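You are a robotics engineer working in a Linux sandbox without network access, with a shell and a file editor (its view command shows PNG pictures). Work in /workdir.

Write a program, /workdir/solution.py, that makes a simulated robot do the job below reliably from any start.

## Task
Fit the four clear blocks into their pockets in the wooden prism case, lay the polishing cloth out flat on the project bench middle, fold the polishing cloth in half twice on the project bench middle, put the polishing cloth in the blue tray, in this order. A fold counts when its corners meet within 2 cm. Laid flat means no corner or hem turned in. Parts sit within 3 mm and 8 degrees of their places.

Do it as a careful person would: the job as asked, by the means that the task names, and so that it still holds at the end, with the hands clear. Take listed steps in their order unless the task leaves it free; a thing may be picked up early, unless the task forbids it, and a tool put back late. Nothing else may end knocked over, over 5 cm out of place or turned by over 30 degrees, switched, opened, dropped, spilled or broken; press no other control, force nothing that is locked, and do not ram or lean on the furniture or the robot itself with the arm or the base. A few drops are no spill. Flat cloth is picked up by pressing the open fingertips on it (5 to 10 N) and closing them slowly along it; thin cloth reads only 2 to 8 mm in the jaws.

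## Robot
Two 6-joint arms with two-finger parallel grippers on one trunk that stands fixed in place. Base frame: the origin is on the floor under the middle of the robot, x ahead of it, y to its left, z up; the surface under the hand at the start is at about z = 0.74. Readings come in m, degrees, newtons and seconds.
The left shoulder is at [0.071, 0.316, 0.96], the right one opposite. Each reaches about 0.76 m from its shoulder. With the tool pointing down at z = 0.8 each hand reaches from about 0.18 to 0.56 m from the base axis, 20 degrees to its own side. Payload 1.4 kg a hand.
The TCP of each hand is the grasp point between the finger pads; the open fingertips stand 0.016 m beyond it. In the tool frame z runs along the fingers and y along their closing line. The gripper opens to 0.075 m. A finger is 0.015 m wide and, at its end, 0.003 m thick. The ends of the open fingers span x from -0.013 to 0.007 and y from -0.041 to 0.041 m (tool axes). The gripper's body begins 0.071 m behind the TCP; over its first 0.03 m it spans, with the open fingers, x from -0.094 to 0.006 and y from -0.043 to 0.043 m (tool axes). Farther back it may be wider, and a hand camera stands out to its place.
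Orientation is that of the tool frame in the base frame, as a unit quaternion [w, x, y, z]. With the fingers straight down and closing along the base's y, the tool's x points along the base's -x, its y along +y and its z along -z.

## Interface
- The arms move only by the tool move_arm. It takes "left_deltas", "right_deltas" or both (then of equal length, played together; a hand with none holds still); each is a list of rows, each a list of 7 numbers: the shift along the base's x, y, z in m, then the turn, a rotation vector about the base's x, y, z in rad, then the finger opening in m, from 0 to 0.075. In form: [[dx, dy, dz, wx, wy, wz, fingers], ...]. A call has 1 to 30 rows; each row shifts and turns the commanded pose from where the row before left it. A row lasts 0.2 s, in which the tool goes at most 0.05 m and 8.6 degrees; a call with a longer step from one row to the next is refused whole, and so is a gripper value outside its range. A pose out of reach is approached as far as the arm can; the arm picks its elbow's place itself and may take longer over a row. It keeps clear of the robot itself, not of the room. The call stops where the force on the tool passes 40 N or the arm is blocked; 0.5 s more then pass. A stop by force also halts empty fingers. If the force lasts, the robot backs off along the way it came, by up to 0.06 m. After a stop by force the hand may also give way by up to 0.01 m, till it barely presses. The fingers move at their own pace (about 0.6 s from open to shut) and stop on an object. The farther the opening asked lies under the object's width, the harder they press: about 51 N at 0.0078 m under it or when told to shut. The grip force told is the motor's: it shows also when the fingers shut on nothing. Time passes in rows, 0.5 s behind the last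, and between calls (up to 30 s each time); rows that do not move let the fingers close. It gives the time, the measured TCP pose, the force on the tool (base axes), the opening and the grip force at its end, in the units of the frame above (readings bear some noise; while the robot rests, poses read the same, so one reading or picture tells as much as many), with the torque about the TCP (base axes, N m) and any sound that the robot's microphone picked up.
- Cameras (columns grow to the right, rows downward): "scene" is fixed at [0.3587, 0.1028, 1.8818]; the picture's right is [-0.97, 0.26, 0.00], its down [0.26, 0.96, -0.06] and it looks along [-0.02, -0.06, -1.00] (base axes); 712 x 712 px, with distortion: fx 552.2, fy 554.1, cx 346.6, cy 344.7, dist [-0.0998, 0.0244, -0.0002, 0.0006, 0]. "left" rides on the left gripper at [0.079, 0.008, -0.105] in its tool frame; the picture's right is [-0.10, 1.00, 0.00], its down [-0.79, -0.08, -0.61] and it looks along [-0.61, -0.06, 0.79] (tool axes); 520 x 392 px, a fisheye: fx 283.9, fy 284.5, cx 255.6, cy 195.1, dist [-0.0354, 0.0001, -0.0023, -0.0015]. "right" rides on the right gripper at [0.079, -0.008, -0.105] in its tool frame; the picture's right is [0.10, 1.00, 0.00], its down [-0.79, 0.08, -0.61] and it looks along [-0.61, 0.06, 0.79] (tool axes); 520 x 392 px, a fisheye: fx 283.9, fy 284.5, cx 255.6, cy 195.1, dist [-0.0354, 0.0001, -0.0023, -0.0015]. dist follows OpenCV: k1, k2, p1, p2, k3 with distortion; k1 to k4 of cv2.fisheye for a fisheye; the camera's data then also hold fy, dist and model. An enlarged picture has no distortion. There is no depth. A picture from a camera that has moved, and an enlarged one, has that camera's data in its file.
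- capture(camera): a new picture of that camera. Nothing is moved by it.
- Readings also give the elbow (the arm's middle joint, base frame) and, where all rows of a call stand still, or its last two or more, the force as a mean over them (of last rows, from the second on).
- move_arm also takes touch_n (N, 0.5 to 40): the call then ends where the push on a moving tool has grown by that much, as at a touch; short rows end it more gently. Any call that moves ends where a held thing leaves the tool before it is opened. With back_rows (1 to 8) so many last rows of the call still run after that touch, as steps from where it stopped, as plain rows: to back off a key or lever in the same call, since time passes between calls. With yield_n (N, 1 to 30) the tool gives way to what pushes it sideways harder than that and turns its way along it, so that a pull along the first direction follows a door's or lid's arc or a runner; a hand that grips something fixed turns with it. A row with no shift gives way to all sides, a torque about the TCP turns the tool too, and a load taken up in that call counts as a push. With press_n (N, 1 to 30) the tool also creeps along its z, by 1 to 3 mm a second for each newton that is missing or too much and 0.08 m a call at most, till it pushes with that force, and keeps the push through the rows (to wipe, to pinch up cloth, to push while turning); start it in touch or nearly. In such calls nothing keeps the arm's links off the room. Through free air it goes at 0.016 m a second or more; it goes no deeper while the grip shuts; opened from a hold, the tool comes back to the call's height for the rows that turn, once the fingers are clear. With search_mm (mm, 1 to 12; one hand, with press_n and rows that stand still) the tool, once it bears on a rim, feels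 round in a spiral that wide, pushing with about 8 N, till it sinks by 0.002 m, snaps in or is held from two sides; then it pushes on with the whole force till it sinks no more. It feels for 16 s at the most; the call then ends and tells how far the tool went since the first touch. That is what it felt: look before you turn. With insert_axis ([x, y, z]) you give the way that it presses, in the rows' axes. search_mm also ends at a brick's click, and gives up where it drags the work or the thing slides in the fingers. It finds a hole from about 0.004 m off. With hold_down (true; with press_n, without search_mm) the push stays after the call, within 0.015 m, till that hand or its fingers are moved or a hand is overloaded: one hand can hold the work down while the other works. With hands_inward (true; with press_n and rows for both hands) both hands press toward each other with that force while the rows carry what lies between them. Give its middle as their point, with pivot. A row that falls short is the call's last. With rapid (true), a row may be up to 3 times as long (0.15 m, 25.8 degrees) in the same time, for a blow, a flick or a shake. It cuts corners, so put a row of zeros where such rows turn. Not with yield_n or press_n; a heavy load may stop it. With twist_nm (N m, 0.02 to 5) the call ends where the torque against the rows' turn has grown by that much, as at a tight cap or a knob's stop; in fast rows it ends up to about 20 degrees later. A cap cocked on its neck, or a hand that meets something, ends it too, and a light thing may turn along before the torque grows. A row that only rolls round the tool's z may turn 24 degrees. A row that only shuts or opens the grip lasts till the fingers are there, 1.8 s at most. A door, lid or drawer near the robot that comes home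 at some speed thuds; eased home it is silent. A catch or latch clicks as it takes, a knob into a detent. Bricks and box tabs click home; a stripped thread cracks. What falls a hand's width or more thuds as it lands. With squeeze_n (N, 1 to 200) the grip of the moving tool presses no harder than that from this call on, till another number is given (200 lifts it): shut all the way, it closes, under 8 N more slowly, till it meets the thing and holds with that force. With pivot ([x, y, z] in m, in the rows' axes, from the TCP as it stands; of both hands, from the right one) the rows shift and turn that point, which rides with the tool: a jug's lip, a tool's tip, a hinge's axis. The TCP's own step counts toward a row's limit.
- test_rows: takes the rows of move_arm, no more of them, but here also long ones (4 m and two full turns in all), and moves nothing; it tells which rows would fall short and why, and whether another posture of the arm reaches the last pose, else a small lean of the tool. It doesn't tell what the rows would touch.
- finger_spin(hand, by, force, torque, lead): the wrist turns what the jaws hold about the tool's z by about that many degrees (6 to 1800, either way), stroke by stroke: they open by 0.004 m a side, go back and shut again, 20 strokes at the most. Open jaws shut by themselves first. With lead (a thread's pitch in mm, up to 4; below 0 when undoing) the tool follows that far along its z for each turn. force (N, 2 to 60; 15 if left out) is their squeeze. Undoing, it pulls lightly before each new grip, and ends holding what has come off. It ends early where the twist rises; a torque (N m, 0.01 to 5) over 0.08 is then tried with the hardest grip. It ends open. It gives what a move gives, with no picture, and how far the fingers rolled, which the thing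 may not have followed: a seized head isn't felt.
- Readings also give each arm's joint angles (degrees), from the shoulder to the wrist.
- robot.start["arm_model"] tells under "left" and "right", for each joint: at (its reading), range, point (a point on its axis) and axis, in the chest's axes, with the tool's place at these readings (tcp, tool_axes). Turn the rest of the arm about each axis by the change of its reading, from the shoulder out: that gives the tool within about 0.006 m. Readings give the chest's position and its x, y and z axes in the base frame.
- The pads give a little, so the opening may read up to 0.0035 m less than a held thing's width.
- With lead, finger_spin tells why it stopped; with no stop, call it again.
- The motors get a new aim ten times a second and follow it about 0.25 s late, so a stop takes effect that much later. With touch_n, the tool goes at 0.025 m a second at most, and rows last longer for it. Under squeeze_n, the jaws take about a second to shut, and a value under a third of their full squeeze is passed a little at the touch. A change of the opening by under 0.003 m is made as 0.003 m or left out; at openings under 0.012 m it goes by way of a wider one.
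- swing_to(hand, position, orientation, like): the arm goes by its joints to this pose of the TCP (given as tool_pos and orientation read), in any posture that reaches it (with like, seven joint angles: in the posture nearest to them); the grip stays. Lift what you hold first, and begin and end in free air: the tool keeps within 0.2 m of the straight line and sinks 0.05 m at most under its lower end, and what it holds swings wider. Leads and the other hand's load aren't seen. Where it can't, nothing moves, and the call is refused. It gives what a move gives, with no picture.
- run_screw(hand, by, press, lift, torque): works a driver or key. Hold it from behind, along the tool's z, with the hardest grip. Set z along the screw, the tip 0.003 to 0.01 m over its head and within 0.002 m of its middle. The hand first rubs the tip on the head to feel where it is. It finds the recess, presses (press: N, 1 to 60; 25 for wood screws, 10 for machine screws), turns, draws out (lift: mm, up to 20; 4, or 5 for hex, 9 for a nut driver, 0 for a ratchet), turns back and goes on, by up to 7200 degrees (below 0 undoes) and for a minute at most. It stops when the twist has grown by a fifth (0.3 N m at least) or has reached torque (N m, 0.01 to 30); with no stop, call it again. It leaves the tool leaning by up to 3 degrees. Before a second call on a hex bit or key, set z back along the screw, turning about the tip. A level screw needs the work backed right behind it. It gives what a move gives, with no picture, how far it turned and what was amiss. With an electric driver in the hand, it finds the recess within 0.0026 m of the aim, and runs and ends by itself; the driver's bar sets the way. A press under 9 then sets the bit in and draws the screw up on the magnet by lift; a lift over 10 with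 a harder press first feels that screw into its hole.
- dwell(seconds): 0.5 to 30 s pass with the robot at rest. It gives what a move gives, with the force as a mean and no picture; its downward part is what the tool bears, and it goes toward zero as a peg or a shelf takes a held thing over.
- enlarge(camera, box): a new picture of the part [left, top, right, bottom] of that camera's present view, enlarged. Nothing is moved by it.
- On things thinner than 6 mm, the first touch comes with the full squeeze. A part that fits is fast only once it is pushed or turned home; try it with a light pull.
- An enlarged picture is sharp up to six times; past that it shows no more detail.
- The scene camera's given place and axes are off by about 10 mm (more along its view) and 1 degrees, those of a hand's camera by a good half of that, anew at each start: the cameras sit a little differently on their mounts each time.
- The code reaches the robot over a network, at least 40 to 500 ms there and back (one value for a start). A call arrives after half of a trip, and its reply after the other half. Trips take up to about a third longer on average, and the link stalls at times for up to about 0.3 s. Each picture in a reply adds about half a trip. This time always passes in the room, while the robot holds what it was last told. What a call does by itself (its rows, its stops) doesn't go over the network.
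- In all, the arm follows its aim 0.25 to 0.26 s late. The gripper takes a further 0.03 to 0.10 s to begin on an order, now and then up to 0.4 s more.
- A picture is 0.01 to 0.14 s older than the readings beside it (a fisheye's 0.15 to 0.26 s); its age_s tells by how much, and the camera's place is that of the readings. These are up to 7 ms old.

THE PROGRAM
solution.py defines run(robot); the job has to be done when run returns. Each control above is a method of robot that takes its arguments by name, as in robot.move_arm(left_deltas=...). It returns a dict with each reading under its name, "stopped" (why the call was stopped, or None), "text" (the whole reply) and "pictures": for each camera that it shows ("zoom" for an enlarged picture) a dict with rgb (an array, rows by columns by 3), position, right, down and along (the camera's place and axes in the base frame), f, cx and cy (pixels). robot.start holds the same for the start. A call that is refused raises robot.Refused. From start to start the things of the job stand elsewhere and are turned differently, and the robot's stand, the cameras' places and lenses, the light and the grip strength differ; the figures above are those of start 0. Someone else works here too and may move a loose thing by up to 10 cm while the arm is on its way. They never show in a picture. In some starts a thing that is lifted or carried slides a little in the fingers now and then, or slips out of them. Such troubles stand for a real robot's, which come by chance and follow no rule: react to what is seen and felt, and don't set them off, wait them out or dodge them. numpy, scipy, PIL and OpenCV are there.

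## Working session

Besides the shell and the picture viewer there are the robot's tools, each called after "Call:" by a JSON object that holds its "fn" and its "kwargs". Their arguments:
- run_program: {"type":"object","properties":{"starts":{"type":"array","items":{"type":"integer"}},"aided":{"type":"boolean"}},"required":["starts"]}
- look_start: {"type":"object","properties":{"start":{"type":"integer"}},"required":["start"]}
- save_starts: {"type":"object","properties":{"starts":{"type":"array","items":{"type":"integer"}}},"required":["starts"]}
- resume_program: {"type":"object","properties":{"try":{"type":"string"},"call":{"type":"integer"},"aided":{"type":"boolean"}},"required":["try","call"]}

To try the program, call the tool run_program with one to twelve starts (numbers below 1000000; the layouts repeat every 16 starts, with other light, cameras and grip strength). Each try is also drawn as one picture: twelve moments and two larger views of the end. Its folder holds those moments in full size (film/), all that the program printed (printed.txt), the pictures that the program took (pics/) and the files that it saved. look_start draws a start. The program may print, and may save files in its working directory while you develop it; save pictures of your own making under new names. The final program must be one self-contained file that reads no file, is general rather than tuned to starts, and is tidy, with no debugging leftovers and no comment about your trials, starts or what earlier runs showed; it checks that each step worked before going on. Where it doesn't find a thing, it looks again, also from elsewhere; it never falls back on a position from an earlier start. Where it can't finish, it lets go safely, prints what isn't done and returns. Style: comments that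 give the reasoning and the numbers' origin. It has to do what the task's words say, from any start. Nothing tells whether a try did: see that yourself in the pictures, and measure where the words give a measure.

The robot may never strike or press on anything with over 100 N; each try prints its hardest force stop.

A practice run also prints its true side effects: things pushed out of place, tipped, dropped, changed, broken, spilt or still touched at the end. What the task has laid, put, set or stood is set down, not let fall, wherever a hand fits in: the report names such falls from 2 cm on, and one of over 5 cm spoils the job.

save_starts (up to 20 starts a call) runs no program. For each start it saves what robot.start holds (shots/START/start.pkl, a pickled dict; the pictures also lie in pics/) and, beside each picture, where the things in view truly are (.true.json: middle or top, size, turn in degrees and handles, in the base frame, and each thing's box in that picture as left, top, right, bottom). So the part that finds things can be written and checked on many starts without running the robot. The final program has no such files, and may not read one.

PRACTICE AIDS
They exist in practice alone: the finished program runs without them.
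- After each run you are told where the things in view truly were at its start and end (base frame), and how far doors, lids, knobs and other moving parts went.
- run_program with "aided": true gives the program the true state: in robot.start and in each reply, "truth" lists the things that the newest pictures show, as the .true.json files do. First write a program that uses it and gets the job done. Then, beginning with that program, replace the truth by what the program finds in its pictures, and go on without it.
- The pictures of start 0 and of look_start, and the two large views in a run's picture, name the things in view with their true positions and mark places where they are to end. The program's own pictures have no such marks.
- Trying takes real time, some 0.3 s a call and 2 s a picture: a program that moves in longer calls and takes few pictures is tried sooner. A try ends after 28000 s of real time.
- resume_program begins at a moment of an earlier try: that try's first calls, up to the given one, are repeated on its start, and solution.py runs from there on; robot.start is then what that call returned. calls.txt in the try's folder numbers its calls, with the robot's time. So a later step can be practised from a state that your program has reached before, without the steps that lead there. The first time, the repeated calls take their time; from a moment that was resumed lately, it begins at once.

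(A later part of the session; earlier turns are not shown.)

View /workdir/runs/029_start0/film.png

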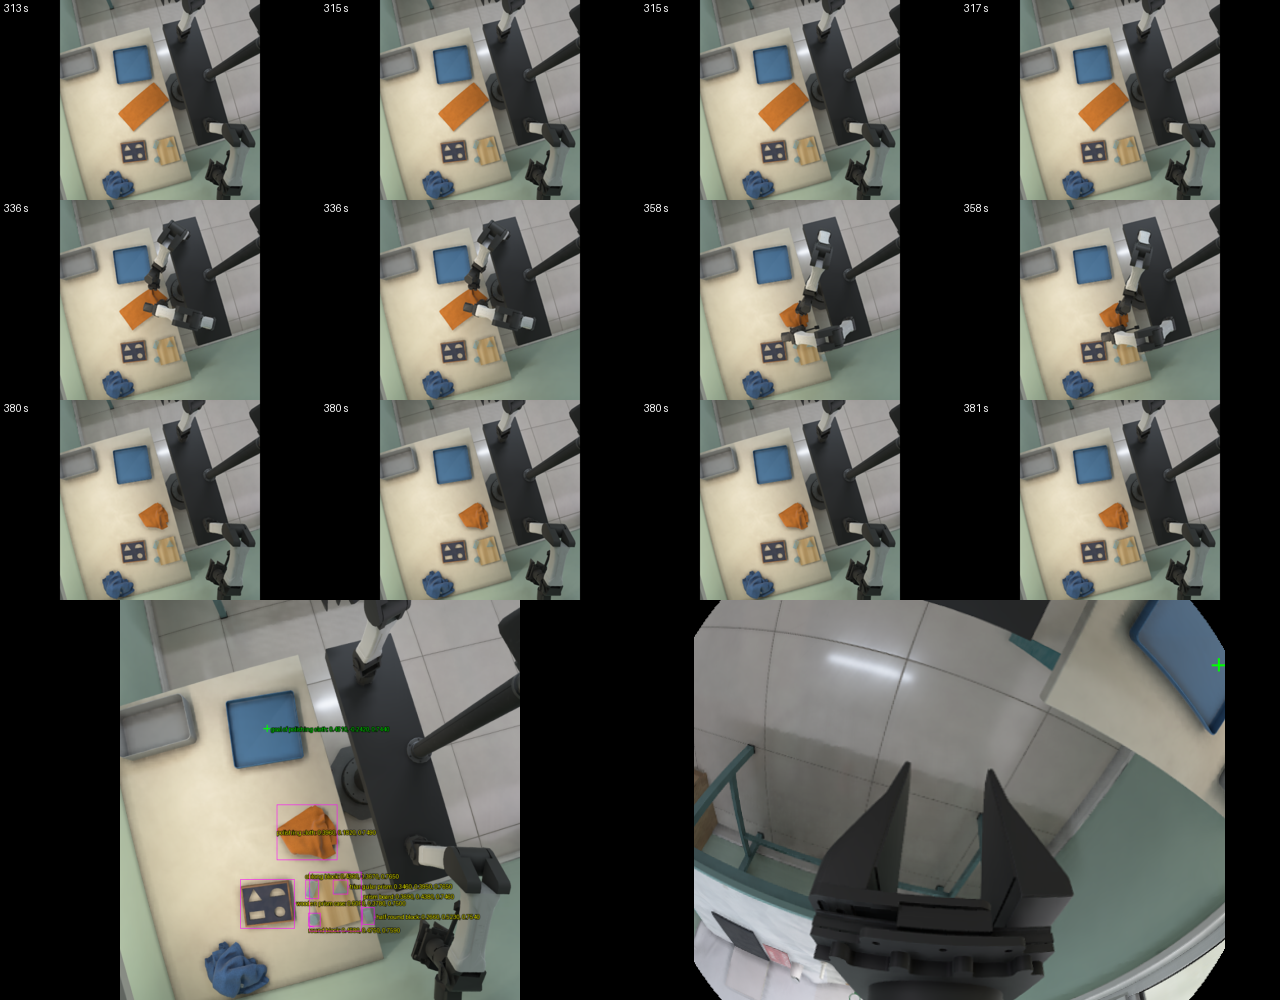

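```bash
cd /workdir; ls; wc -l src/[a-z]_*.py src/dev.py; cat src/j_cloth.py
```

```text
__pycache__
both.sh
build.sh
log.txt
mk.sh
pics
runs
shots
solution.py
src
start0
v
   275 src/a_geom.py
   264 src/b_motion.py
   292 src/c_fit.py
    86 src/d_calib.py
    82 src/e_room.py
    99 src/f_blocks.py
   172 src/g_plan.py
   141 src/h_setup.py
   361 src/i_blockjob.py
   123 src/j_cloth.py
   223 src/k_clothhands.py
   349 src/l_clothjob.py
    67 src/dev.py
  2534 total


# ---------------------------------------------------------------------------
# Seeing the cloth
# ---------------------------------------------------------------------------

SIDE = 0.35

Tip = namedtuple("Tip", "place inward clean")      # clean: from 0 to 1, how like a corner of the cloth it is


def redness(rgb):
    return np.log((rgb[..., 0] + 8) / (rgb[..., 1] + 8))


def line_through(points):
    """The line that fits the points: their middle, its direction from first to last, and how far they stray."""
    middle = points.mean(0)
    _, spreads, axes = np.linalg.svd(points - middle, full_matrices=False)
    return middle, axes[0] * np.sign(axes[0] @ (points[-1] - points[0])), spreads[1] / math.sqrt(len(points))


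class Lie:
    """How the cloth lies, by its outline seen from above."""

    def __init__(self, view, low, high, bare=0.05):
        """`bare` is the redness of the bench."""
        self.bounds, self.bare = (low, high), bare
        self.plan, mask = self.cloth_in(view)
        plan = self.plan
        self.cloth_at_first = mask
        core = blobs_in(ndimage.binary_opening(mask, iterations=5), 0.003, plan.step)
        if not core:
            raise Trouble("the cloth can't be seen")
        self.mask = ndimage.binary_fill_holes(ndimage.binary_dilation(core[0], iterations=15, mask=ndimage.binary_opening(mask)))
        contour = max(cv2.findContours(self.mask.astype(np.uint8), cv2.RETR_EXTERNAL, cv2.CHAIN_APPROX_NONE)[0], key=len)
        if cv2.contourArea(contour, oriented=True) < 0:
            contour = np.ascontiguousarray(contour[::-1])
        self.rim = plan.place(contour[:, 0])        # anticlockwise
        self.vertices = plan.place(cv2.approxPolyDP(contour, 5, True)[:, 0])
        self.share = self.mask.sum() * plan.step ** 2 / SIDE ** 2
        self.middle = plan.xy[self.mask].mean(0)
        self.depths = cv2.distanceTransform(self.mask.astype(np.uint8), cv2.DIST_L2, 5) * plan.step

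    def cloth_in(self, view):
        plan = Plan(view, *self.bounds, 0.001, BENCH_Z + 0.002)
        return plan, plan.seen & (redness(cv2.GaussianBlur(plan.rgb, (0, 0), 0.8)) > self.bare + CLOTH_RED)

    def strayed(self, view):
        """The area of cloth that a later view shows outside this outline; parts of it may be hidden."""
        outside = self.cloth_in(view)[1] & ~ndimage.binary_dilation(self.cloth_at_first, iterations=3)
        return ndimage.binary_opening(outside).sum() * self.plan.step ** 2

    def depth(self, points):
        """How far points lie inside the outline; 0 outside."""
        return sample(self.depths, (np.asarray(points)[..., :2] - self.plan.low) / self.plan.step)

    def rim_from(self, point):
        return np.roll(self.rim, -np.linalg.norm(self.rim - point, axis=1).argmin(), 0)

    def tips(self):
        """The pointed places of the outline. At a corner of the cloth two straight hems meet squarely."""
        tips = []
        for point in self.vertices:
            rim = self.rim_from(point)
            (a, onward, stray_a), (b, back, stray_b) = line_through(rim[6:55]), line_through(rim[-6:-55:-1])
            angle = (heading(back) - heading(onward)) % (2 * math.pi)
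            if 0 < angle < 145 * DEG:
                meeting = a + onward * cross2(b - a, back) / cross2(onward, back)
                blunt = np.linalg.norm(rim - meeting, axis=1).min()
                clean = math.exp(-((angle - 90 * DEG) / (22 * DEG)) ** 2 - ((stray_a + stray_b) / 0.005) ** 2 - (blunt / 0.011) ** 2)
                tips.append(Tip(meeting if blunt < 0.005 else point, unit(onward + back), clean))
        return tips

    def bulge(self, a, b):
        """How far the shorter stretch of the outline between two of its points strays from a straight line."""
        rim = self.rim_from(a)
        end = np.linalg.norm(rim - b, axis=1).argmin()
        return min(np.abs(cross2(part - a, unit(b - a))).max() for part in (rim[:end + 1], rim[end:]))

    def quadrangle(self):
        """The four corners (anticlockwise) at which lines along the outline's sides meet, and how far
        that figure and the outline are apart at the worst place."""
        corners = cv2.boxPoints(cv2.minAreaRect(self.rim.astype(np.float32))).astype(float)
        corners = corners[::int(np.sign(cross2(corners[1] - corners[0], corners[2] - corners[1])))]
        for _ in range(3):
            lines = []
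            for a, b in zip(corners, np.roll(corners, -1, 0)):
                nearest = cdist(np.linspace(a, b, 41)[4:-4], self.rim).argmin(1)
                lines.append(line_through(self.rim[nearest])[:2])
            corners = np.array([p + u * cross2(q - p, v) / (cross2(u, v) + 1e-9) for (p, u), (q, v) in zip(lines[-1:] + lines, lines)])
        return corners, self.shortfall(corners)

    def full_square(self):
        """The corners (anticlockwise) of the cloth's full square, laid along as much of the outline as can be."""
        def misfit(placing):
            beyond = np.abs((self.rim[::4] - placing[:2]) @ turn(EZ * placing[2])[:2, :2]).max(1) - SIDE / 2
            return (np.minimum(np.abs(beyond), 0.008) + np.maximum(beyond, 0) / 2).mean()

        placings = []
        for yaw in np.arange(0, 90, 1.5) * DEG:
            axes = turn(EZ * yaw)[:2, :2]
            flush = np.array([(self.rim @ axes).min(0) + SIDE / 2 + 0.002, (self.rim @ axes).max(0) - SIDE / 2 - 0.002])
            placings += [np.r_[axes @ middle, yaw] for middle in itertools.product(*flush.T)]
        first = min(placings, key=misfit)
        best = minimize(misfit, first, method="Nelder-Mead", options={"initial_simplex": first + np.r_[np.zeros((1, 3)), np.diag([0.003, 0.003, 0.02])]}).x
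        return np.array([best[:2] + along(best[2] + angle * DEG)[:2] * SIDE / math.sqrt(2) for angle in (45, 135, 225, 315)])

    def shortfall(self, corners):
        """How far a figure with these corners and the outline are apart at the worst place."""
        apart = cdist(np.linspace(corners, np.roll(corners, -1, 0), 100).reshape(-1, 2), self.rim)
        return max(apart.min(0).max(), apart.min(1).max())


def side_lengths(corners):
    return np.linalg.norm(np.roll(corners, -1, 0) - corners, axis=1)


def halving_line(corners, direction):
    """The middles of the two opposite sides whose connection runs most nearly in this direction."""
    middles = at_height((corners + np.roll(corners, -1, 0)) / 2, BENCH_Z)
    first = max(range(4), key=lambda i: unit(middles[i - 2] - middles[i]) @ along(direction))
    return middles[first], middles[first - 2]
```

```bash
cd /workdir; cat src/k_clothhands.py
```

```text
# ---------------------------------------------------------------------------
# Handling cloth. Moves are given for the fingertips; the hands lean as their reach demands.
# ---------------------------------------------------------------------------

FINGERTIP = vec(0.004, 0, TIP)
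PINCH_SPAN = 0.04       # a narrower pinch often fails to raise a pleat in this cloth
PINCH_FORCE = 8.0

# Where the fingertips are to be. `roll` tips the wrist to the right of `facing`; `lean` is free if not given.
Goal = namedtuple("Goal", "tip facing roll lean", defaults=(0.0, None))


def fingertip(T):
    return apply(T, FINGERTIP)


def tip_pose(goal, facing, lean):
    R = turn(along(facing) * goal.roll) @ tool_axes(facing, lean)
    return pose(R, goal.tip - R @ FINGERTIP)


def goal_of(T):
    facing, roll = wrap(heading(T[:3, 1]) - math.pi / 2), math.asin(T[2, 1])
    return Goal(fingertip(T), facing, roll, math.atan2(T[:3, 2] @ along(facing), -T[2, 2] / math.cos(roll)))


def stance_of(T):
    return vec(*goal_of(T)[1::2])


class ClothHands:
    def __init__(self, place):
        self.place, self.rig, self.room = place, place.rig, place.room
        self.facing_play = 30 * DEG

    def strain(self, hand, goal, stance, other=None):
        """How awkward a stance (facing, lean) is at a goal; from 50 on it can't be taken.
        `other` is the bulk of the other arm."""
        T = tip_pose(goal, *stance)
        q = hand.joints(T)
        margins = vec((spare(q) - 2 * DEG) / (12 * DEG), self_clearance(q) / 0.02,
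                      (self.room.body_clearance(hand, T) - 0.005) / 0.02,
                      1 if other is None else (space_between(hand.bulk(T), other) - 0.015) / 0.04)
        leaning = (stance[1] - 10 * DEG) / (40 * DEG) if goal.lean is None else (stance[1] - goal.lean) / (8 * DEG)
        return ((wrap(stance[0] - goal.facing) / self.facing_play) ** 2 + leaning ** 2
                + 3 * (np.maximum(0, 1 - margins) ** 2).sum() + 50 * (margins.min() < 0))

    def best_stance(self, hand, goal, near=None, other=None):
        """(strain, stance) at a goal; the search starts from the stance `near`."""
        def best_of(stances):
            return min((self.strain(hand, goal, stance, other), *stance) for stance in stances)

        best = best_of([(goal.facing, goal.lean or 0.0)] + ([] if near is None else [near]))
        if best[0] > 50 or near is None:
            best = min(best, best_of(itertools.product(goal.facing + vec(-50, -25, 0, 25, 50) * DEG, np.arange(-16, 90, 11) * DEG)))
        for step in vec(8, 4, 2) * DEG:
            while (nearby := best_of(best[1:] + step * np.array([[1, 0], [-1, 0], [0, 1], [0, -1]])))[0] < best[0]:
                best = nearby
        return best[0], vec(*best[1:])

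    def poses_for(self, goals, near=None):
        """The summed strain and the tool poses for {hand: goal}, with the arms clear of each other."""
        stances, strains = {hand: near and stance_of(near[hand]) for hand in goals}, {}
        bulks = {}
        for hand in list(goals) * len(goals):
            other = next((bulk for owner, bulk in bulks.items() if owner is not hand), None)
            strains[hand], stances[hand] = self.best_stance(hand, goals[hand], stances[hand], other)
            bulks[hand] = hand.bulk(tip_pose(goals[hand], *stances[hand]))
            if len(bulks) == 2 and space_between(*bulks.values()) > 0.055:
                break
        return sum(strains.values()), {hand: tip_pose(goals[hand], *stances[hand]) for hand in goals}

    def steady(self, stations):
        """A hand that changes its lean twists what it has pinched. Finds for each hand the way round and the one
        lean that suit all stations best; gives the strain, and the stations with that filled in."""
        options = {}
        for hand in stations[0]:
            rated = []
            for sense, lean in itertools.product((1, -1), np.arange(-20, 46, 5) * DEG):
                goals = [Goal(tip, facing + (sense < 0) * math.pi, roll * sense, lean) for tip, facing, roll, _ in (s[hand] for s in stations)]
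                rated.append((sum(self.strain(hand, goal, goal[1::2]) for goal in goals) + (lean / (60 * DEG)) ** 2, goals))
            options[hand] = [(strain, goals, [hand.bulk(tip_pose(goal, *goal[1::2])) for goal in goals])
                             for strain, goals in sorted(rated, key=lambda option: option[0])[:12]]

        def together(pair):
            spaces = [space_between(*bulks) for bulks in zip(*(option[2] for option in pair))] if len(pair) == 2 else []
            return sum(option[0] for option in pair) + sum(3 * max(0, 1 - (space - 0.015) / 0.04) ** 2 + 50 * (space < 0.015) for space in spaces)

        best = min(itertools.product(*options.values()), key=together)
        return together(best), [dict(zip(options, goals)) for goals in zip(*(option[1] for option in best))]

    def lead(self, *stations, speed=0.12):
        """Leads hands together through stations, each {hand: goal}. Says whether they got there."""
        hands = list(stations[0])
        poses, ways = {hand: hand.aim for hand in hands}, {hand: [] for hand in hands}
        last = np.array([np.hstack(goal_of(hand.aim)[:3]) for hand in hands])
        for station in stations:
            end = np.array([np.hstack(station[hand][:3]) for hand in hands])
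            end[:, 3] = last[:, 3] + wrap(end[:, 3] - last[:, 3])
            pieces = int(max(np.linalg.norm((end - last)[:, :3], axis=1).max() / 0.06, np.abs(end - last)[:, 3].max() / (15 * DEG))) + 1
            for marks in np.linspace(last, end, pieces + 1)[1:]:
                strain, onward = self.poses_for({hand: Goal(mark[:3], *mark[3:], station[hand].lean) for hand, mark in zip(hands, marks)}, poses)
                if strain > 50:
                    log('  strained', marks.ravel(), [stance_of(T) / DEG for T in onward.values()])
                rows = max(rows_needed(poses[hand], onward[hand], speed) for hand in hands)
                for hand in hands:
                    ways[hand] += line(poses[hand], onward[hand], rows=rows)
                poses = onward
            last = end
        return self.follow({hand: eased(hand.aim, way) for hand, way in ways.items()})

    def follow(self, ways):
        """Plays ways to their end. The robot stops when a pleat settles in the jaws just as when it slips out;
        the hands go on in both cases, and the next picture tells how the cloth lies."""
        for _ in range(4):
            stopped = self.rig.play(ways)
            if stopped:
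                log('  STOP', stopped, [l for l in self.rig.robot.last['text'].split('\n') if 'row' in l], [hand.opening for hand in ways])
            if not stopped or "left the" not in stopped:
                break
            row = np.argmin(sum(np.array([np.linalg.norm(gap(hand.at, T)[:3]) for T in way]) for hand, way in ways.items()))
            ways = {hand: way[row:] for hand, way in ways.items()}
        return not stopped

    def grip_for(self, hand, lie, point, facing):
        """(strain, pose) of the pinch nearest to a point that has both fingertips 8 mm inside the outline."""
        spots = at_height(box_points((-0.05, -0.05, 0), (0.05, 0.05, 0), (51, 51, 1))[:, :2] + point[:2], BENCH_Z)
        # Leaning as far as the bench allows, a hand reaches 0.63 m from its shoulder.
        costs = np.linalg.norm(spots[:, :2] - point[:2], axis=1) + 3 * np.maximum(0, np.linalg.norm((spots - hand.shoulder)[:, :2], axis=1) - 0.63)
        tip, stance = spots[np.argmin(costs + (lie.depth(spots) < 0.015))], None
        for _ in range(2):
            strain, stance = self.best_stance(hand, Goal(tip, facing), stance)
            across = along(stance[0] + math.pi / 2) * (PINCH_SPAN / 2 + 0.0015)
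            tip = spots[np.argmin(costs + 20 * np.maximum(0, 0.008 - np.minimum(lie.depth(spots + across), lie.depth(spots - across))))]
        T = tip_pose(Goal(tip, facing), *stance)
        return strain + 50 * (self.room.clearance(apply(raised(T, 0.004), finger_points(PINCH_SPAN)), bench=False) < 0.003), T

    def holds(self, hand):
        """Shut on nothing the jaws read 0; one pleat of this cloth reads 1.6 mm."""
        return hand.opening > 0.0007

    def hover(self, poses, span=PINCH_SPAN):
        """Takes hands through free air to just over their pinches."""
        goals = {hand: goal_of(raised(T, 0.085))._replace(lean=None) for hand, T in poses.items()}
        ways = {hand: free_way(self.room, hand, hand.aim, T) for hand, T in self.poses_for(goals, poses)[1].items()}
        if self.rig.play(ways, {hand: span for hand in ways}):
            log('  STOP hover', [l for l in self.rig.robot.last['text'].split('\n') if 'row' in l])

    def pinch(self, poses, force=PINCH_FORCE):
        """Presses the open fingertips on the cloth and shuts them slowly; says whether they all hold it."""
        rig, poses = self.rig, dict(poses)
        self.lead({hand: goal_of(raised(T, 0.035)) for hand, T in poses.items()}, {hand: goal_of(raised(T, 0.012)) for hand, T in poses.items()})
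        ways = {}
        for hand, T in poses.items():
            log('   miss', (gap(raised(T, 0.012), hand.at) * S6).round(1))
            poses[hand] = T = shifted(T, -np.clip(gap(hand.aim, hand.at)[:3], -0.004, 0.004) * vec(1, 1, 0))
            ways[hand] = line(hand.aim, T, rows=2) + line(T, hand.pressing(T, force), rows=3)
        if rig.play({hand: way + way[-1:] * 9 for hand, way in ways.items()}, {hand: hand.grip * np.r_[np.ones(6), np.linspace(1, 0, 8)] for hand in ways}):
            log('  STOP pinch', rig.robot.last['stopped'])
            rig.play({hand: way[-1:] * 4 for hand, way in ways.items()}, {hand: np.linspace(hand.opening, 0, 4) for hand in ways})
        for hand, T in poses.items():
            log('  ', rig.robot.n, hand.side, 'shut', (gap(T, hand.at) * S6).round(1), 'F', hand.force, hand.opening, rig.robot.last[hand.side + '_grasp_force'], (stance_of(T) / DEG).round())
        self.follow({hand: line(hand.aim, T, rows=2) + [raised(T, 0.012)] for hand, T in poses.items()})
        log('   up', [hand.opening for hand in poses])
        return all(map(self.holds, poses))

    def undo_pinch(self, outward, span=PINCH_SPAN):
        """Sets pinched cloth down and opens the jaws while they press on it, which pulls the pleat flat.
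        Each hand gives way in its direction `outward`, so that its inner finger stays where it is."""
        if any(fingertip(hand.aim)[2] > BENCH_Z + 0.03 for hand in outward):
            return self.let_go(*outward)
        ways, jaws = {}, np.r_[0, 0, 0, np.linspace(0.014, span + 0.004, 5), [span + 0.004] * 5]
        for hand, direction in outward.items():
            T = raised(hand.aim, BENCH_Z - fingertip(hand.aim)[2])
            across = T[:3, 1] * (T[:3, 1] @ direction)
            steps = [shifted(T, across * opening / 2) for opening in jaws[2:9]]
            ways[hand] = [T, hand.pressing(T, PINCH_FORCE / 2)] + [hand.pressing(step, PINCH_FORCE) for step in steps]
            ways[hand] += [steps[-1]] + line(steps[-1], raised(steps[-1], 0.04), rows=3)
        if self.rig.play(ways, {hand: jaws for hand in ways}):
            log('  STOP undo', self.rig.robot.last['stopped'])
            self.let_go(*outward, span=span)

    def stretch(self, span):
        """Moves the hands apart till the cloth between them is taut, which shows as their lag behind their
        aims (about 2 N at 6 mm each). Gives the distance of the fingertips with that pull eased."""
        left, right = self.rig.hands
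        apart = unit(fingertip(left.aim) - fingertip(right.aim))
        while True:
            distance = (fingertip(left.at) - fingertip(right.at)) @ apart
            lag = (fingertip(left.aim) - fingertip(right.aim)) @ apart - distance
            if lag > 0.012 or distance > 1.4 * SIDE or not (self.holds(left) and self.holds(right)):
                return distance - 0.25 * lag
            step = 0.009 + max(0, span - distance) / 2
            if not self.lead({hand: goal_of(shifted(hand.aim, apart * hand.sign * step)) for hand in (left, right)}, speed=0.08):
                return distance

    def let_go(self, *hands, span=PINCH_SPAN):
        """Opens the jaws and draws the fingers out along themselves."""
        self.rig.play({hand: [hand.aim] * 4 for hand in hands}, {hand: np.linspace(0.014, span, 4) for hand in hands})
        self.lead({hand: goal_of(shifted(hand.aim, 0.02 * EZ - 0.04 * hand.aim[:3, 2])) for hand in hands})

    def shove(self, grips, middle, to, turned):
        """Slides and turns folded cloth under the open fingertips; its plies hold to each other better than
        to the bench. `grips` gives each hand its goal on the cloth, whose `middle` is to go `to`."""
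        self.facing_play = 5 * DEG
        reach = max(np.linalg.norm(goal.tip - middle) for goal in grips.values())
        count = int(max(abs(turned) / (4.5 * DEG), (np.linalg.norm(to - middle) + abs(turned) * reach) / 0.014)) + 1
        steps = []
        for share in np.arange(count + 1) / count:
            carried = pose(turn(EZ * turned * share), middle + (to - middle) * share + 0.004 * EZ)
            goals = {hand: Goal(apply(carried, goal.tip - middle), goal.facing + turned * share) for hand, goal in grips.items()}
            steps.append(self.poses_for(goals, steps[-1] if steps else None)[1])
        self.hover(steps[0], OPEN)
        self.lead({hand: goal_of(raised(T, 0.014)) for hand, T in steps[0].items()})
        ways = {}
        for hand in grips:
            pressed = [hand.pressing(step[hand], 7) for step in steps]
            ways[hand] = (line(hand.aim, steps[0][hand], rows=2) + line(steps[0][hand], pressed[0], rows=3) + pressed[1:] + pressed[-1:]
                          + line(steps[-1][hand], raised(steps[-1][hand], 0.04), rows=4))
        self.follow(ways)
        log(' shove', [hand.side for hand in grips], turned / DEG)
```

```bash
cd /workdir; cat src/l_clothjob.py
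```

```text
# ---------------------------------------------------------------------------
# The cloth: laying it out, folding it, and putting it away
# ---------------------------------------------------------------------------

NEARLY_OPEN = 0.72
ROUNDS = 8
SQUARE = np.array([[1, 1, 0], [-1, 1, 0], [-1, -1, 0], [1, -1, 0]]) * SIDE / 2

# How the hands take the line to be folded: how far from its ends, with what opening and push,
# and between which readings the jaws hold all plies.
Pinch = namedtuple("Pinch", "inset span force least most")
ONE_PLY = Pinch(0.012, 0.043, 10.0, 0.0007, 0.005)
TWO_PLIES = Pinch(0.017, 0.054, 18.0, 0.00205, 0.005)

# How the folded cloth is laid: where its middle is to be, the crease's heading, to which side of that the hands
# draw it (1: left), how far their wrists are tipped that way, and over what distance they come down.
Lay = namedtuple("Lay", "middle heading way roll run")


class ClothJob(ClothHands):
    def __init__(self, place):
        super().__init__(place)
        self.left, self.right = self.rig.hands
        self.lane = None        # where the cloth's middle is to be while it is being laid out
        self.tray_home = None
        self.surround = None
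        self.let_go_at = []     # (place, worth as a corner) where the hands last held the cloth
        self.trail = None       # the direction in which it trailed from there
        self.missed = []
        self.hems = []          # for each hem by which it was hung while nearly open, whether that was the near one

    def look(self):
        """How the cloth lies, by an enlarged picture with the arms out of the way."""
        for board_in_view in (False, False, True):
            self.place.park(board_in_view)
            plan = self.place.bench_map(self.rig.look())
            for blob in blobs_in(ndimage.binary_opening(plan.logs[..., 0] - plan.logs[..., 1] > CLOTH_RED, iterations=3), 0.004, plan.step)[:1]:
                surround = (hull_of(plan.xy[blob])[:, None] + arc(0.035, 0, 315, 7)).reshape(-1, 2)
                self.surround = at_height(surround, BENCH_Z)
                lie = Lie(self.rig.look(None, self.surround), surround.min(0) - 0.015, surround.max(0) + 0.015, plan.bare[0] - plan.bare[1])
                self.rig.robot.note('lie', tag=self.tag, low=surround.min(0), high=surround.max(0)); truth_log(self.rig, self.tag, lie)
                return lie
        raise Trouble("the cloth can't be seen")

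    def still_lies(self, lie):
        """Someone may have moved the cloth while the hands were on their way."""
        area = lie.strayed(self.rig.look(None, self.surround)); log('   strayed', round(area * 1e6))
        return area < 0.0004

    def slide_tray(self, shift):
        """Takes the tray by the middle of its right wall and slides it along the bench."""
        rig, hand, T = self.rig, self.right, self.place.pose_of(TRAY)
        yaw = wrap(yaw_of(T), math.pi / 2)
        wall = T[:3, 3] + along(yaw - math.pi / 2) * (TRAY_SIDE / 2 - 0.002) + 0.011 * EZ
        self.facing_play = 3 * DEG
        self.hover(self.poses_for({hand: Goal(wall, yaw)})[1], 0.035)
        self.lead({hand: Goal(wall, yaw)}, speed=0.08)
        rig.set_grip(hand, 0, rows=5); log('   tray grip', hand.opening, hand.force)
        self.lead({hand: Goal(wall + shift, yaw)}, speed=0.08)
        rig.set_grip(hand, 0.035, rows=3)
        self.lead({hand: Goal(wall + shift + 0.07 * EZ, yaw)})
        self.place.park()
        found = self.place.find(TRAY)
        self.place.enter(TRAY, found[0] if found else shifted(T, shift))

    def make_room(self):
        """Chooses a lane for laying out. The bench's middle is to the robot's left, so the lane is as far to the
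        right of it as the right arm's reach demands. The tray is slid aside if it is in the way."""
        room = self.room
        self.place.survey()
        heap = room.things.pop("cloth", None)
        rim = at_height(round_the_rim(SQUARE[:, :2] * 1.06, 0.02)[0], 0.005)
        # The hands can't begin to lay the cloth down nearer than 0.215 m, and must draw it out by some centimetres.
        x, middle = max(0.26, room.front + 0.025) + SIDE / 2, room.left - 0.59

        def fault(lane):
            reach = np.linalg.norm((lane + SQUARE[3] - self.right.shoulder)[:2])
            return (((lane[1] - middle) / 0.06) ** 2 + (max(0, reach - 0.59) / 0.02) ** 2
                    + 8 * (1 - room.clearance(lane + rim, ("tray",), bench=False) / 0.03) ** 2)

        self.lane = min((vec(x, middle + aside, BENCH_Z) for aside in np.arange(-0.11, 0.045, 0.005)), key=fault)
        tray = apply(self.place.pose_of(TRAY), at_height(round_the_rim(TRAY.outline, 0.01)[0], 0))
        shift = self.lane[1] - SIDE / 2 - 0.035 - tray[:, 1].max()
        if heap and cdist(apply(heap[1], at_height(round_the_rim(heap[0].outline, 0.01)[0], 0)), tray).min() < 0.02:
            shift = min(shift, -0.05)
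        log('lane', self.lane[:2], 'middle', room.left - 0.59, 'shift', shift, list(room.things))
        if shift < -0.012:
            if self.tray_home is None:
                self.tray_home = self.place.pose_of(TRAY)[:3, 3]
            self.slide_tray(EY * shift)

    def tray_back(self):
        for _ in range(2):
            if self.tray_home is not None and np.linalg.norm(self.tray_home - self.place.pose_of(TRAY)[:3, 3]) > 0.015:
                self.slide_tray(self.tray_home - self.place.pose_of(TRAY)[:3, 3])

    # Laying out. Hung from two points and drawn over the bench, a cloth trails its true corners last,
    # and they lie open. Hung from two neighbouring corners, it comes down flat.

    def choose_tips(self, lie):
        """The two tips that are likeliest to be neighbouring corners: their worth, the facing across
        the line between them, and the poses for pinching them."""
        rated = []
        for tip in lie.tips():
            held = [worth for place, worth in self.let_go_at if np.linalg.norm(place - tip.place) < 0.07 and lie.share < 0.85]
            worth = min([tip.clean] + held)
            score = 2 * worth - sum(np.linalg.norm(place - tip.place) < 0.03 for place in self.missed)
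            if self.trail is not None and lie.share < 0.7:
                behind = lie.rim @ self.trail
                score += 0.8 * ((tip.place @ self.trail - behind.min()) / np.ptp(behind)) ** 2
            rated.append((tip.place, worth, score, bool(held) and worth < 0.3))
        options = []
        for (a, worth_a, score_a, stale_a), (b, worth_b, score_b, stale_b) in itertools.permutations(rated, 2):
            distance, facing = np.linalg.norm(b - a), wrap(heading(b - a) - math.pi / 2)
            if 0.15 < distance < 0.43 and abs(facing) < 105 * DEG:
                score = score_a + score_b - 3 * (stale_a and stale_b and lie.share < 0.7) + 2 * math.exp(-((distance - SIDE) / 0.1) ** 2)
                if lie.share > 0.3:     # a hem is straight, and the hands lay best going away from the robot
                    score += math.exp(-(lie.bulge(a, b) / 0.03) ** 2) - 3 * ((lie.middle - a) @ along(facing)[:2] > 0)
                options.append((score, (a, b), (worth_a, worth_b), facing))
        best = (-5,)
        self.facing_play = 30 * DEG
        for score, places, worths, facing in sorted(options, key=lambda option: -option[0]):
            if score < best[0]:
                break
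            grips = {hand: self.grip_for(hand, lie, place, facing) for hand, place in zip((self.right, self.left), places)}
            score -= 0.2 * sum(strain for strain, _ in grips.values())
            poses = {hand: T for hand, (_, T) in grips.items()}
            if score > best[0] and space_between(*(hand.bulk(T) for hand, T in poses.items())) > 0.015:
                best = (score, dict(zip(grips, worths)), facing, poses)
        log(' tips', [(r[0].round(3).tolist(), round(r[1], 2), round(r[2], 2), r[3]) for r in rated])
        if len(best) == 1:
            raise Trouble("no two corners of the cloth can be reached")
        log(' pair', round(best[0], 2), [fingertip(T)[:2] for T in best[3].values()], round(best[2] / DEG))
        return best[1:]

    def choose_hem(self, lie, corners):
        """Of a cloth that is nearly open, the near or the far hem, whichever has the better corners.
        Gives their worth, the facing across the hem, and the poses for pinching them."""
        self.facing_play, options = 15 * DEG, []
        for a, b in itertools.permutations(corners, 2):
            facing = wrap(heading(b - a) - math.pi / 2)
            if np.linalg.norm(b - a) < 1.1 * SIDE and abs(facing) < 50 * DEG:
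                grips = {hand: self.grip_for(hand, lie, place, facing) for hand, place in zip((self.right, self.left), (a, b))}
                # With both fingertips on the cloth, a pinch is 31 mm from a corner that is sound.
                flaws = vec(*(np.linalg.norm(fingertip(T)[:2] - place) - 0.031 for (_, T), place in zip(grips.values(), (a, b))))
                cost = flaws.max() + flaws.sum() + 0.002 * sum(strain for strain, _ in grips.values()) + 0.012 * self.hems.count((a + b)[0] / 2 < lie.middle[0])
                options.append((cost, {hand: float(flaw < 0.012) for hand, flaw in zip(grips, flaws)}, facing, {hand: T for hand, (_, T) in grips.items()}))
                log('  hem', ((a + b) / 2).round(2), (flaws * 1e3).round(), round(cost, 3))
        return min(options, key=lambda option: option[0])[1:]

    def hang(self, lie, worths, facing, poses):
        """Lifts the cloth by two pinches, stretches it, and draws it out along the lane."""
        self.rig.robot.note('pair', G=list(poses.values()))
        hands, tips = list(poses), {hand: fingertip(T) for hand, T in poses.items()}
        self.hover(poses)
        if not self.still_lies(lie):
            return
        if not self.pinch(poses):
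            self.missed += [tips[hand][:2] for hand in hands if not self.holds(hand)]
            self.undo_pinch({hand: np.zeros(3) for hand in hands}); log(' missed')
            return
        # A pinched hem that is turned over stays turned in, so the hands draw the cloth the way it leaves them.
        # A heap is drawn toward the robot, which leaves its true corners where they are best taken next.
        way = 1 if lie.share > 0.3 and (lie.middle - tips[self.right][:2]) @ along(facing)[:2] < 0 else -1
        last = self.lane[0] + SIDE / 2 - 0.005 if way > 0 else max(0.255, self.room.front + 0.04)
        first = last - way * 0.385
        twist = {hand: wrap(stance_of(T)[0] - facing) for hand, T in poses.items()}

        def station(x, z, span):
            return {hand: Goal(vec(x, self.lane[1] + hand.sign * span / 2, BENCH_Z + z), twist[hand]) for hand in hands}

        span = np.linalg.norm(tips[self.left] - tips[self.right]) - PINCH_SPAN
        inward = along(facing + math.pi / 2) * PINCH_SPAN / 2
        self.lead({hand: Goal(tips[hand] + 0.09 * EZ - 0.04 * way * along(facing) - hand.sign * inward, facing + twist[hand]) for hand in hands},
                  station(first + 0.11 * way, 0.37, span), speed=0.16)
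        span = self.stretch(span)
        # The cloth hangs 0.29 to 0.33 m long, and up to 7 cm less under a pinch that is not at a corner.
        # Its lower hem must meet the bench at a shallow slant, or it is tucked under.
        low = station(first + 0.16 * way, 0.265, span) if min(worths.values()) > 0.5 else station(first + 0.21 * way, 0.215, span)
        end = station(last, 0.006, min(span, SIDE - 0.03))
        if not self.lead(station(first, 0.345, span), station(first, 0.315, span), low, station(last - 0.02 * way, 0.02, min(span, SIDE - 0.03)), end):
            self.lead(end)
        log(' laid', way, round(span, 3), [hand.opening for hand in hands], list(worths.values()))
        self.let_go_at = [(fingertip(hand.at)[:2], worths[hand]) for hand in hands]
        self.trail, self.missed = vec(-way, 0), []
        self.hems = self.hems + [way < 0] if lie.share > NEARLY_OPEN else []
        self.undo_pinch({hand: EY * hand.sign * (span < SIDE - 0.04) for hand in hands})

    def iron(self, lie, corner):
        """Smooths out a corner that is curled: the jaws open on the cloth, so that one finger pins it
        while the other wipes outward. Says whether a hand could reach."""
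        foot = lie.rim_from(corner)[0]
        short = np.linalg.norm(corner - foot)
        outward = unit(at_height([corner - foot + 0.012 * unit(corner - lie.middle)], 0)[0])
        tip = at_height([foot], BENCH_Z)[0] - outward * np.clip(short + 0.008, 0.03, 0.04)
        self.facing_play = 8 * DEG
        strain, hand, facing = min(((sum(self.poses_for({hand: Goal(tip + outward * out, facing)})[0] for out in (0, 0.035 + short)), hand, facing)
                                    for hand in self.rig.hands for facing in heading(outward) + vec(90, -90) * DEG), key=lambda option: option[0])
        log(' iron', hand.side, round(strain, 1), corner.round(2), round(short * 1e3))
        if strain > 12:
            return False
        T = self.poses_for({hand: Goal(tip, facing)})[1][hand]
        self.rig.robot.note('pair', G=[T])
        self.hover({hand: T}, 0.014)
        self.lead({hand: goal_of(raised(T, 0.035))}, {hand: goal_of(raised(T, 0.016))})
        jaws = np.linspace(0.014, OPEN, 8)
        steps = [shifted(T, T[:3, 1] * np.sign(T[:3, 1] @ outward) * (opening - 0.014) / 2) for opening in jaws]
        steps += line(steps[-1], shifted(steps[-1], outward * short), 0.06)
        pressed = [hand.pressing(step, 7) for step in steps]
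        way = line(hand.aim, T, rows=2) + line(T, pressed[0], rows=3) + pressed[1:] + pressed[-1:] + line(steps[-1], raised(steps[-1], 0.04), rows=4)
        self.rig.play({hand: way}, {hand: np.r_[[0.014] * 4, jaws, [OPEN] * (len(way) - 12)]})
        return True

    def lay_out(self):
        """Gives the cloth's lie once it is flat."""
        ironed = 0
        for attempt in range(ROUNDS):
            self.tag = f'r{attempt}'
            lie = self.look()
            if lie.share < NEARLY_OPEN:
                self.hang(lie, *self.choose_tips(lie))
                continue
            corners = lie.full_square()
            gaps = cdist(corners, lie.rim).min(1)
            log('  gaps', corners.round(2).tolist(), (gaps * 1e3).round(), round(lie.shortfall(corners) * 1e3))
            if lie.shortfall(corners) < 0.011 + 0.0003 * attempt:
                return lie
            if ironed < 2 and 0.009 < gaps.max() < 0.03 and self.iron(lie, corners[gaps.argmax()]):
                ironed += 1
            else:
                ironed = 0
                self.hang(lie, *self.choose_hem(lie, corners))
        raise Trouble("the cloth won't lie flat")

    def centre(self, lie):
        """Draws the flat cloth by its left hem onto the bench's middle, as far as there is room."""
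        corners = at_height(lie.full_square(), BENCH_Z)
        middle, rim = corners.mean(0), at_height(lie.rim[::15], BENCH_Z + 0.005)
        want = vec(self.room.front + 0.24, self.room.left - 0.59, BENCH_Z) - middle
        pull = np.sign(want) * np.maximum(0, np.abs(want) - 0.025)
        pull[0] = max(pull[0], 0.41 - middle[0]) * (pull[0] < 0)
        while pull[1] > 0.01 and self.room.clearance(rim + pull, ("tray",), bench=False) < 0.012:
            pull[1] -= 0.005
        log(' centre', want, pull)
        if pull[1] > 0.015:
            right, left = halving_line(corners[:, :2], 90 * DEG)
            facing = heading(left - right)
            self.shove({self.left: Goal(left - along(facing) * 0.018 + along(facing + math.pi / 2) * np.clip(-pull[0] / pull[1], 0, 0.6) * SIDE / 2,
                                        facing - math.pi * (facing > 0))}, middle, middle + pull, 0)
            self.tag = 'centred'
            return self.look()
        return lie

    # Folding. The hands pinch both ends of the line to be folded, lift it till the halves hang
    # side by side, and draw these out on the bench.

    def fold_way(self, ends, pinch, lay):
        """The stations from the pinch to the finished fold."""
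        middle, angle = (ends[0] + ends[1]) / 2, heading(ends[1] - ends[0])
        span = np.linalg.norm(ends[1] - ends[0]) - 2 * pinch.inset
        onward = along(lay.heading + math.pi / 2) * lay.way
        end = lay.middle + onward * (SIDE / 4 - pinch.span / 2)
        start = end - onward * (lay.run + 0.03)

        def station(point, z, angle, roll):
            return {hand: Goal(point + EZ * z + along(angle) * hand.sign * span / 2, angle, -lay.way * roll) for hand in (self.right, self.left)}

        # The halves hang 0.15 to 0.165 m long.
        return ([station(middle, 0, angle, 0), station(middle, 0.07, angle, lay.roll / 3),
                 station((middle + start) / 2, 0.185, (angle + lay.heading) / 2, lay.roll)]
                + [station(end - onward * back, z, lay.heading, lay.roll)
                   for back, z in ((lay.run + 0.03, 0.18), (lay.run, 0.158), (0.6 * lay.run, 0.115), (0.02, 0.02), (0, 0.008))])

    def fold(self, direction, pinch, lays, lie=None):
        """Folds the cloth along its middle line of about this direction; says whether that was carried out."""
        for attempt in range(5):
            lie = lie or self.look()
            ends = halving_line(lie.quadrangle()[0], direction)
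            self.facing_play = 8 * DEG
            strain = math.inf
            for lay in lays:
                option = self.steady(self.fold_way(ends, pinch, lay))
                if option[0] < strain - 2:
                    (strain, stations), chosen = option, lay
                if strain < 8:
                    break
            log(' fold', round(strain, 1), chosen, [(round(g.facing / DEG), round(g.lean / DEG)) for g in stations[0].values()])
            poses = self.poses_for(stations[0])[1]
            self.rig.robot.note('pair', G=list(poses.values()))
            self.hover(poses, pinch.span)
            if self.still_lies(lie):
                self.pinch(poses, pinch.force); fold_log(self.rig, 'up', poses)
                if all(pinch.least < hand.opening < pinch.most for hand in poses):
                    self.lead(*stations[1:4]); fold_log(self.rig, 'hang', {h: h.aim for h in poses})
                    self.lead(*stations[4:]); fold_log(self.rig, 'down', {h: h.aim for h in poses})
                    self.let_go(*poses, span=0.026)
                    return True
                self.undo_pinch({hand: np.zeros(3) for hand in poses}, pinch.span)
            lie = None
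        return False

    def fold_twice(self, lie):
        y = min(lie.middle[1], max(lie.middle[1] - 0.05, 0.11))
        self.fold(90 * DEG, ONE_PLY, [Lay(vec(0.42, lie.middle[1], BENCH_Z), 90 * DEG, 1, roll * DEG, 0.24) for roll in (30, 20)], lie)
        self.tag = 'fold1'
        right, left = halving_line(self.look().quadrangle()[0], 90 * DEG)
        middle, facing = (right + left) / 2, heading(left - right)
        self.shove({hand: Goal(middle + along(facing) * hand.sign * 0.115, facing) for hand in (self.right, self.left)},
                   middle, vec(max(0.42, self.room.front + 0.19), y - 0.02, BENCH_Z), 5 * DEG - facing)
        self.tag = 'turned'
        self.fold(105 * DEG, TWO_PLIES, [Lay(vec(x, y - 0.02, BENCH_Z), heading * DEG, 1, roll * DEG, 0.24)
                                         for roll in (32, 24) for heading in (100, 90) for x in (0.41, 0.39)])
        self.tag = 'fold2'
        return self.look()

    # Putting away

    def put_away(self, lie):
        T = self.place.pose_of(TRAY)
        tray, yaw = T[:3, 3], wrap(yaw_of(T), math.pi / 2)
        inward = along(yaw - math.pi / 2)
        back, crease = halving_line(lie.quadrangle()[0], 190 * DEG)
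        for _ in range(2):
            askew = wrap(heading(inward) - heading(crease - back))
            if abs(askew) < 20 * DEG:
                break
            middle, to = (back + crease) / 2, tray - inward * 0.27
            self.facing_play = 5 * DEG
            hand, facing = min(itertools.product(self.rig.hands, vec(-135, -90, -45, 0, 45) * DEG), key=lambda option: sum(
                self.poses_for({option[0]: goal})[0] for goal in (Goal(middle, option[1]), Goal(to, option[1] + askew))))
            self.shove({hand: Goal(middle, facing)}, middle, to, 1.15 * askew)
            self.tag = 'shoved'
            back, crease = halving_line(self.look().quadrangle()[0], heading(crease - back) + 0.9 * askew)
        self.facing_play = 8 * DEG
        tip, facing, end = crease + unit(back - crease) * 0.012, heading(crease - back) + math.pi / 2, tray + inward * 0.078
        marks = [(tray - inward * 0.145, 0.05), (tray - inward * 0.08, 0.05), (tray, 0.035), (end, 0.02), (end, 0.008)]
        _, stations = min((self.steady([{hand: Goal(tip, facing)}] + [{hand: Goal(point + EZ * z, yaw)} for point, z in marks])
                           for hand in self.rig.hands), key=lambda option: option[0])
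        poses = self.poses_for(stations[0])[1]
        self.rig.robot.note('pair', G=list(poses.values()))
        self.hover(poses, 0.036)
        self.pinch(poses)
        self.lead(*stations[1:], speed=0.08)
        self.let_go(*poses)
        self.tag = 'tray'
        self.look()
        self.tray_back()
```

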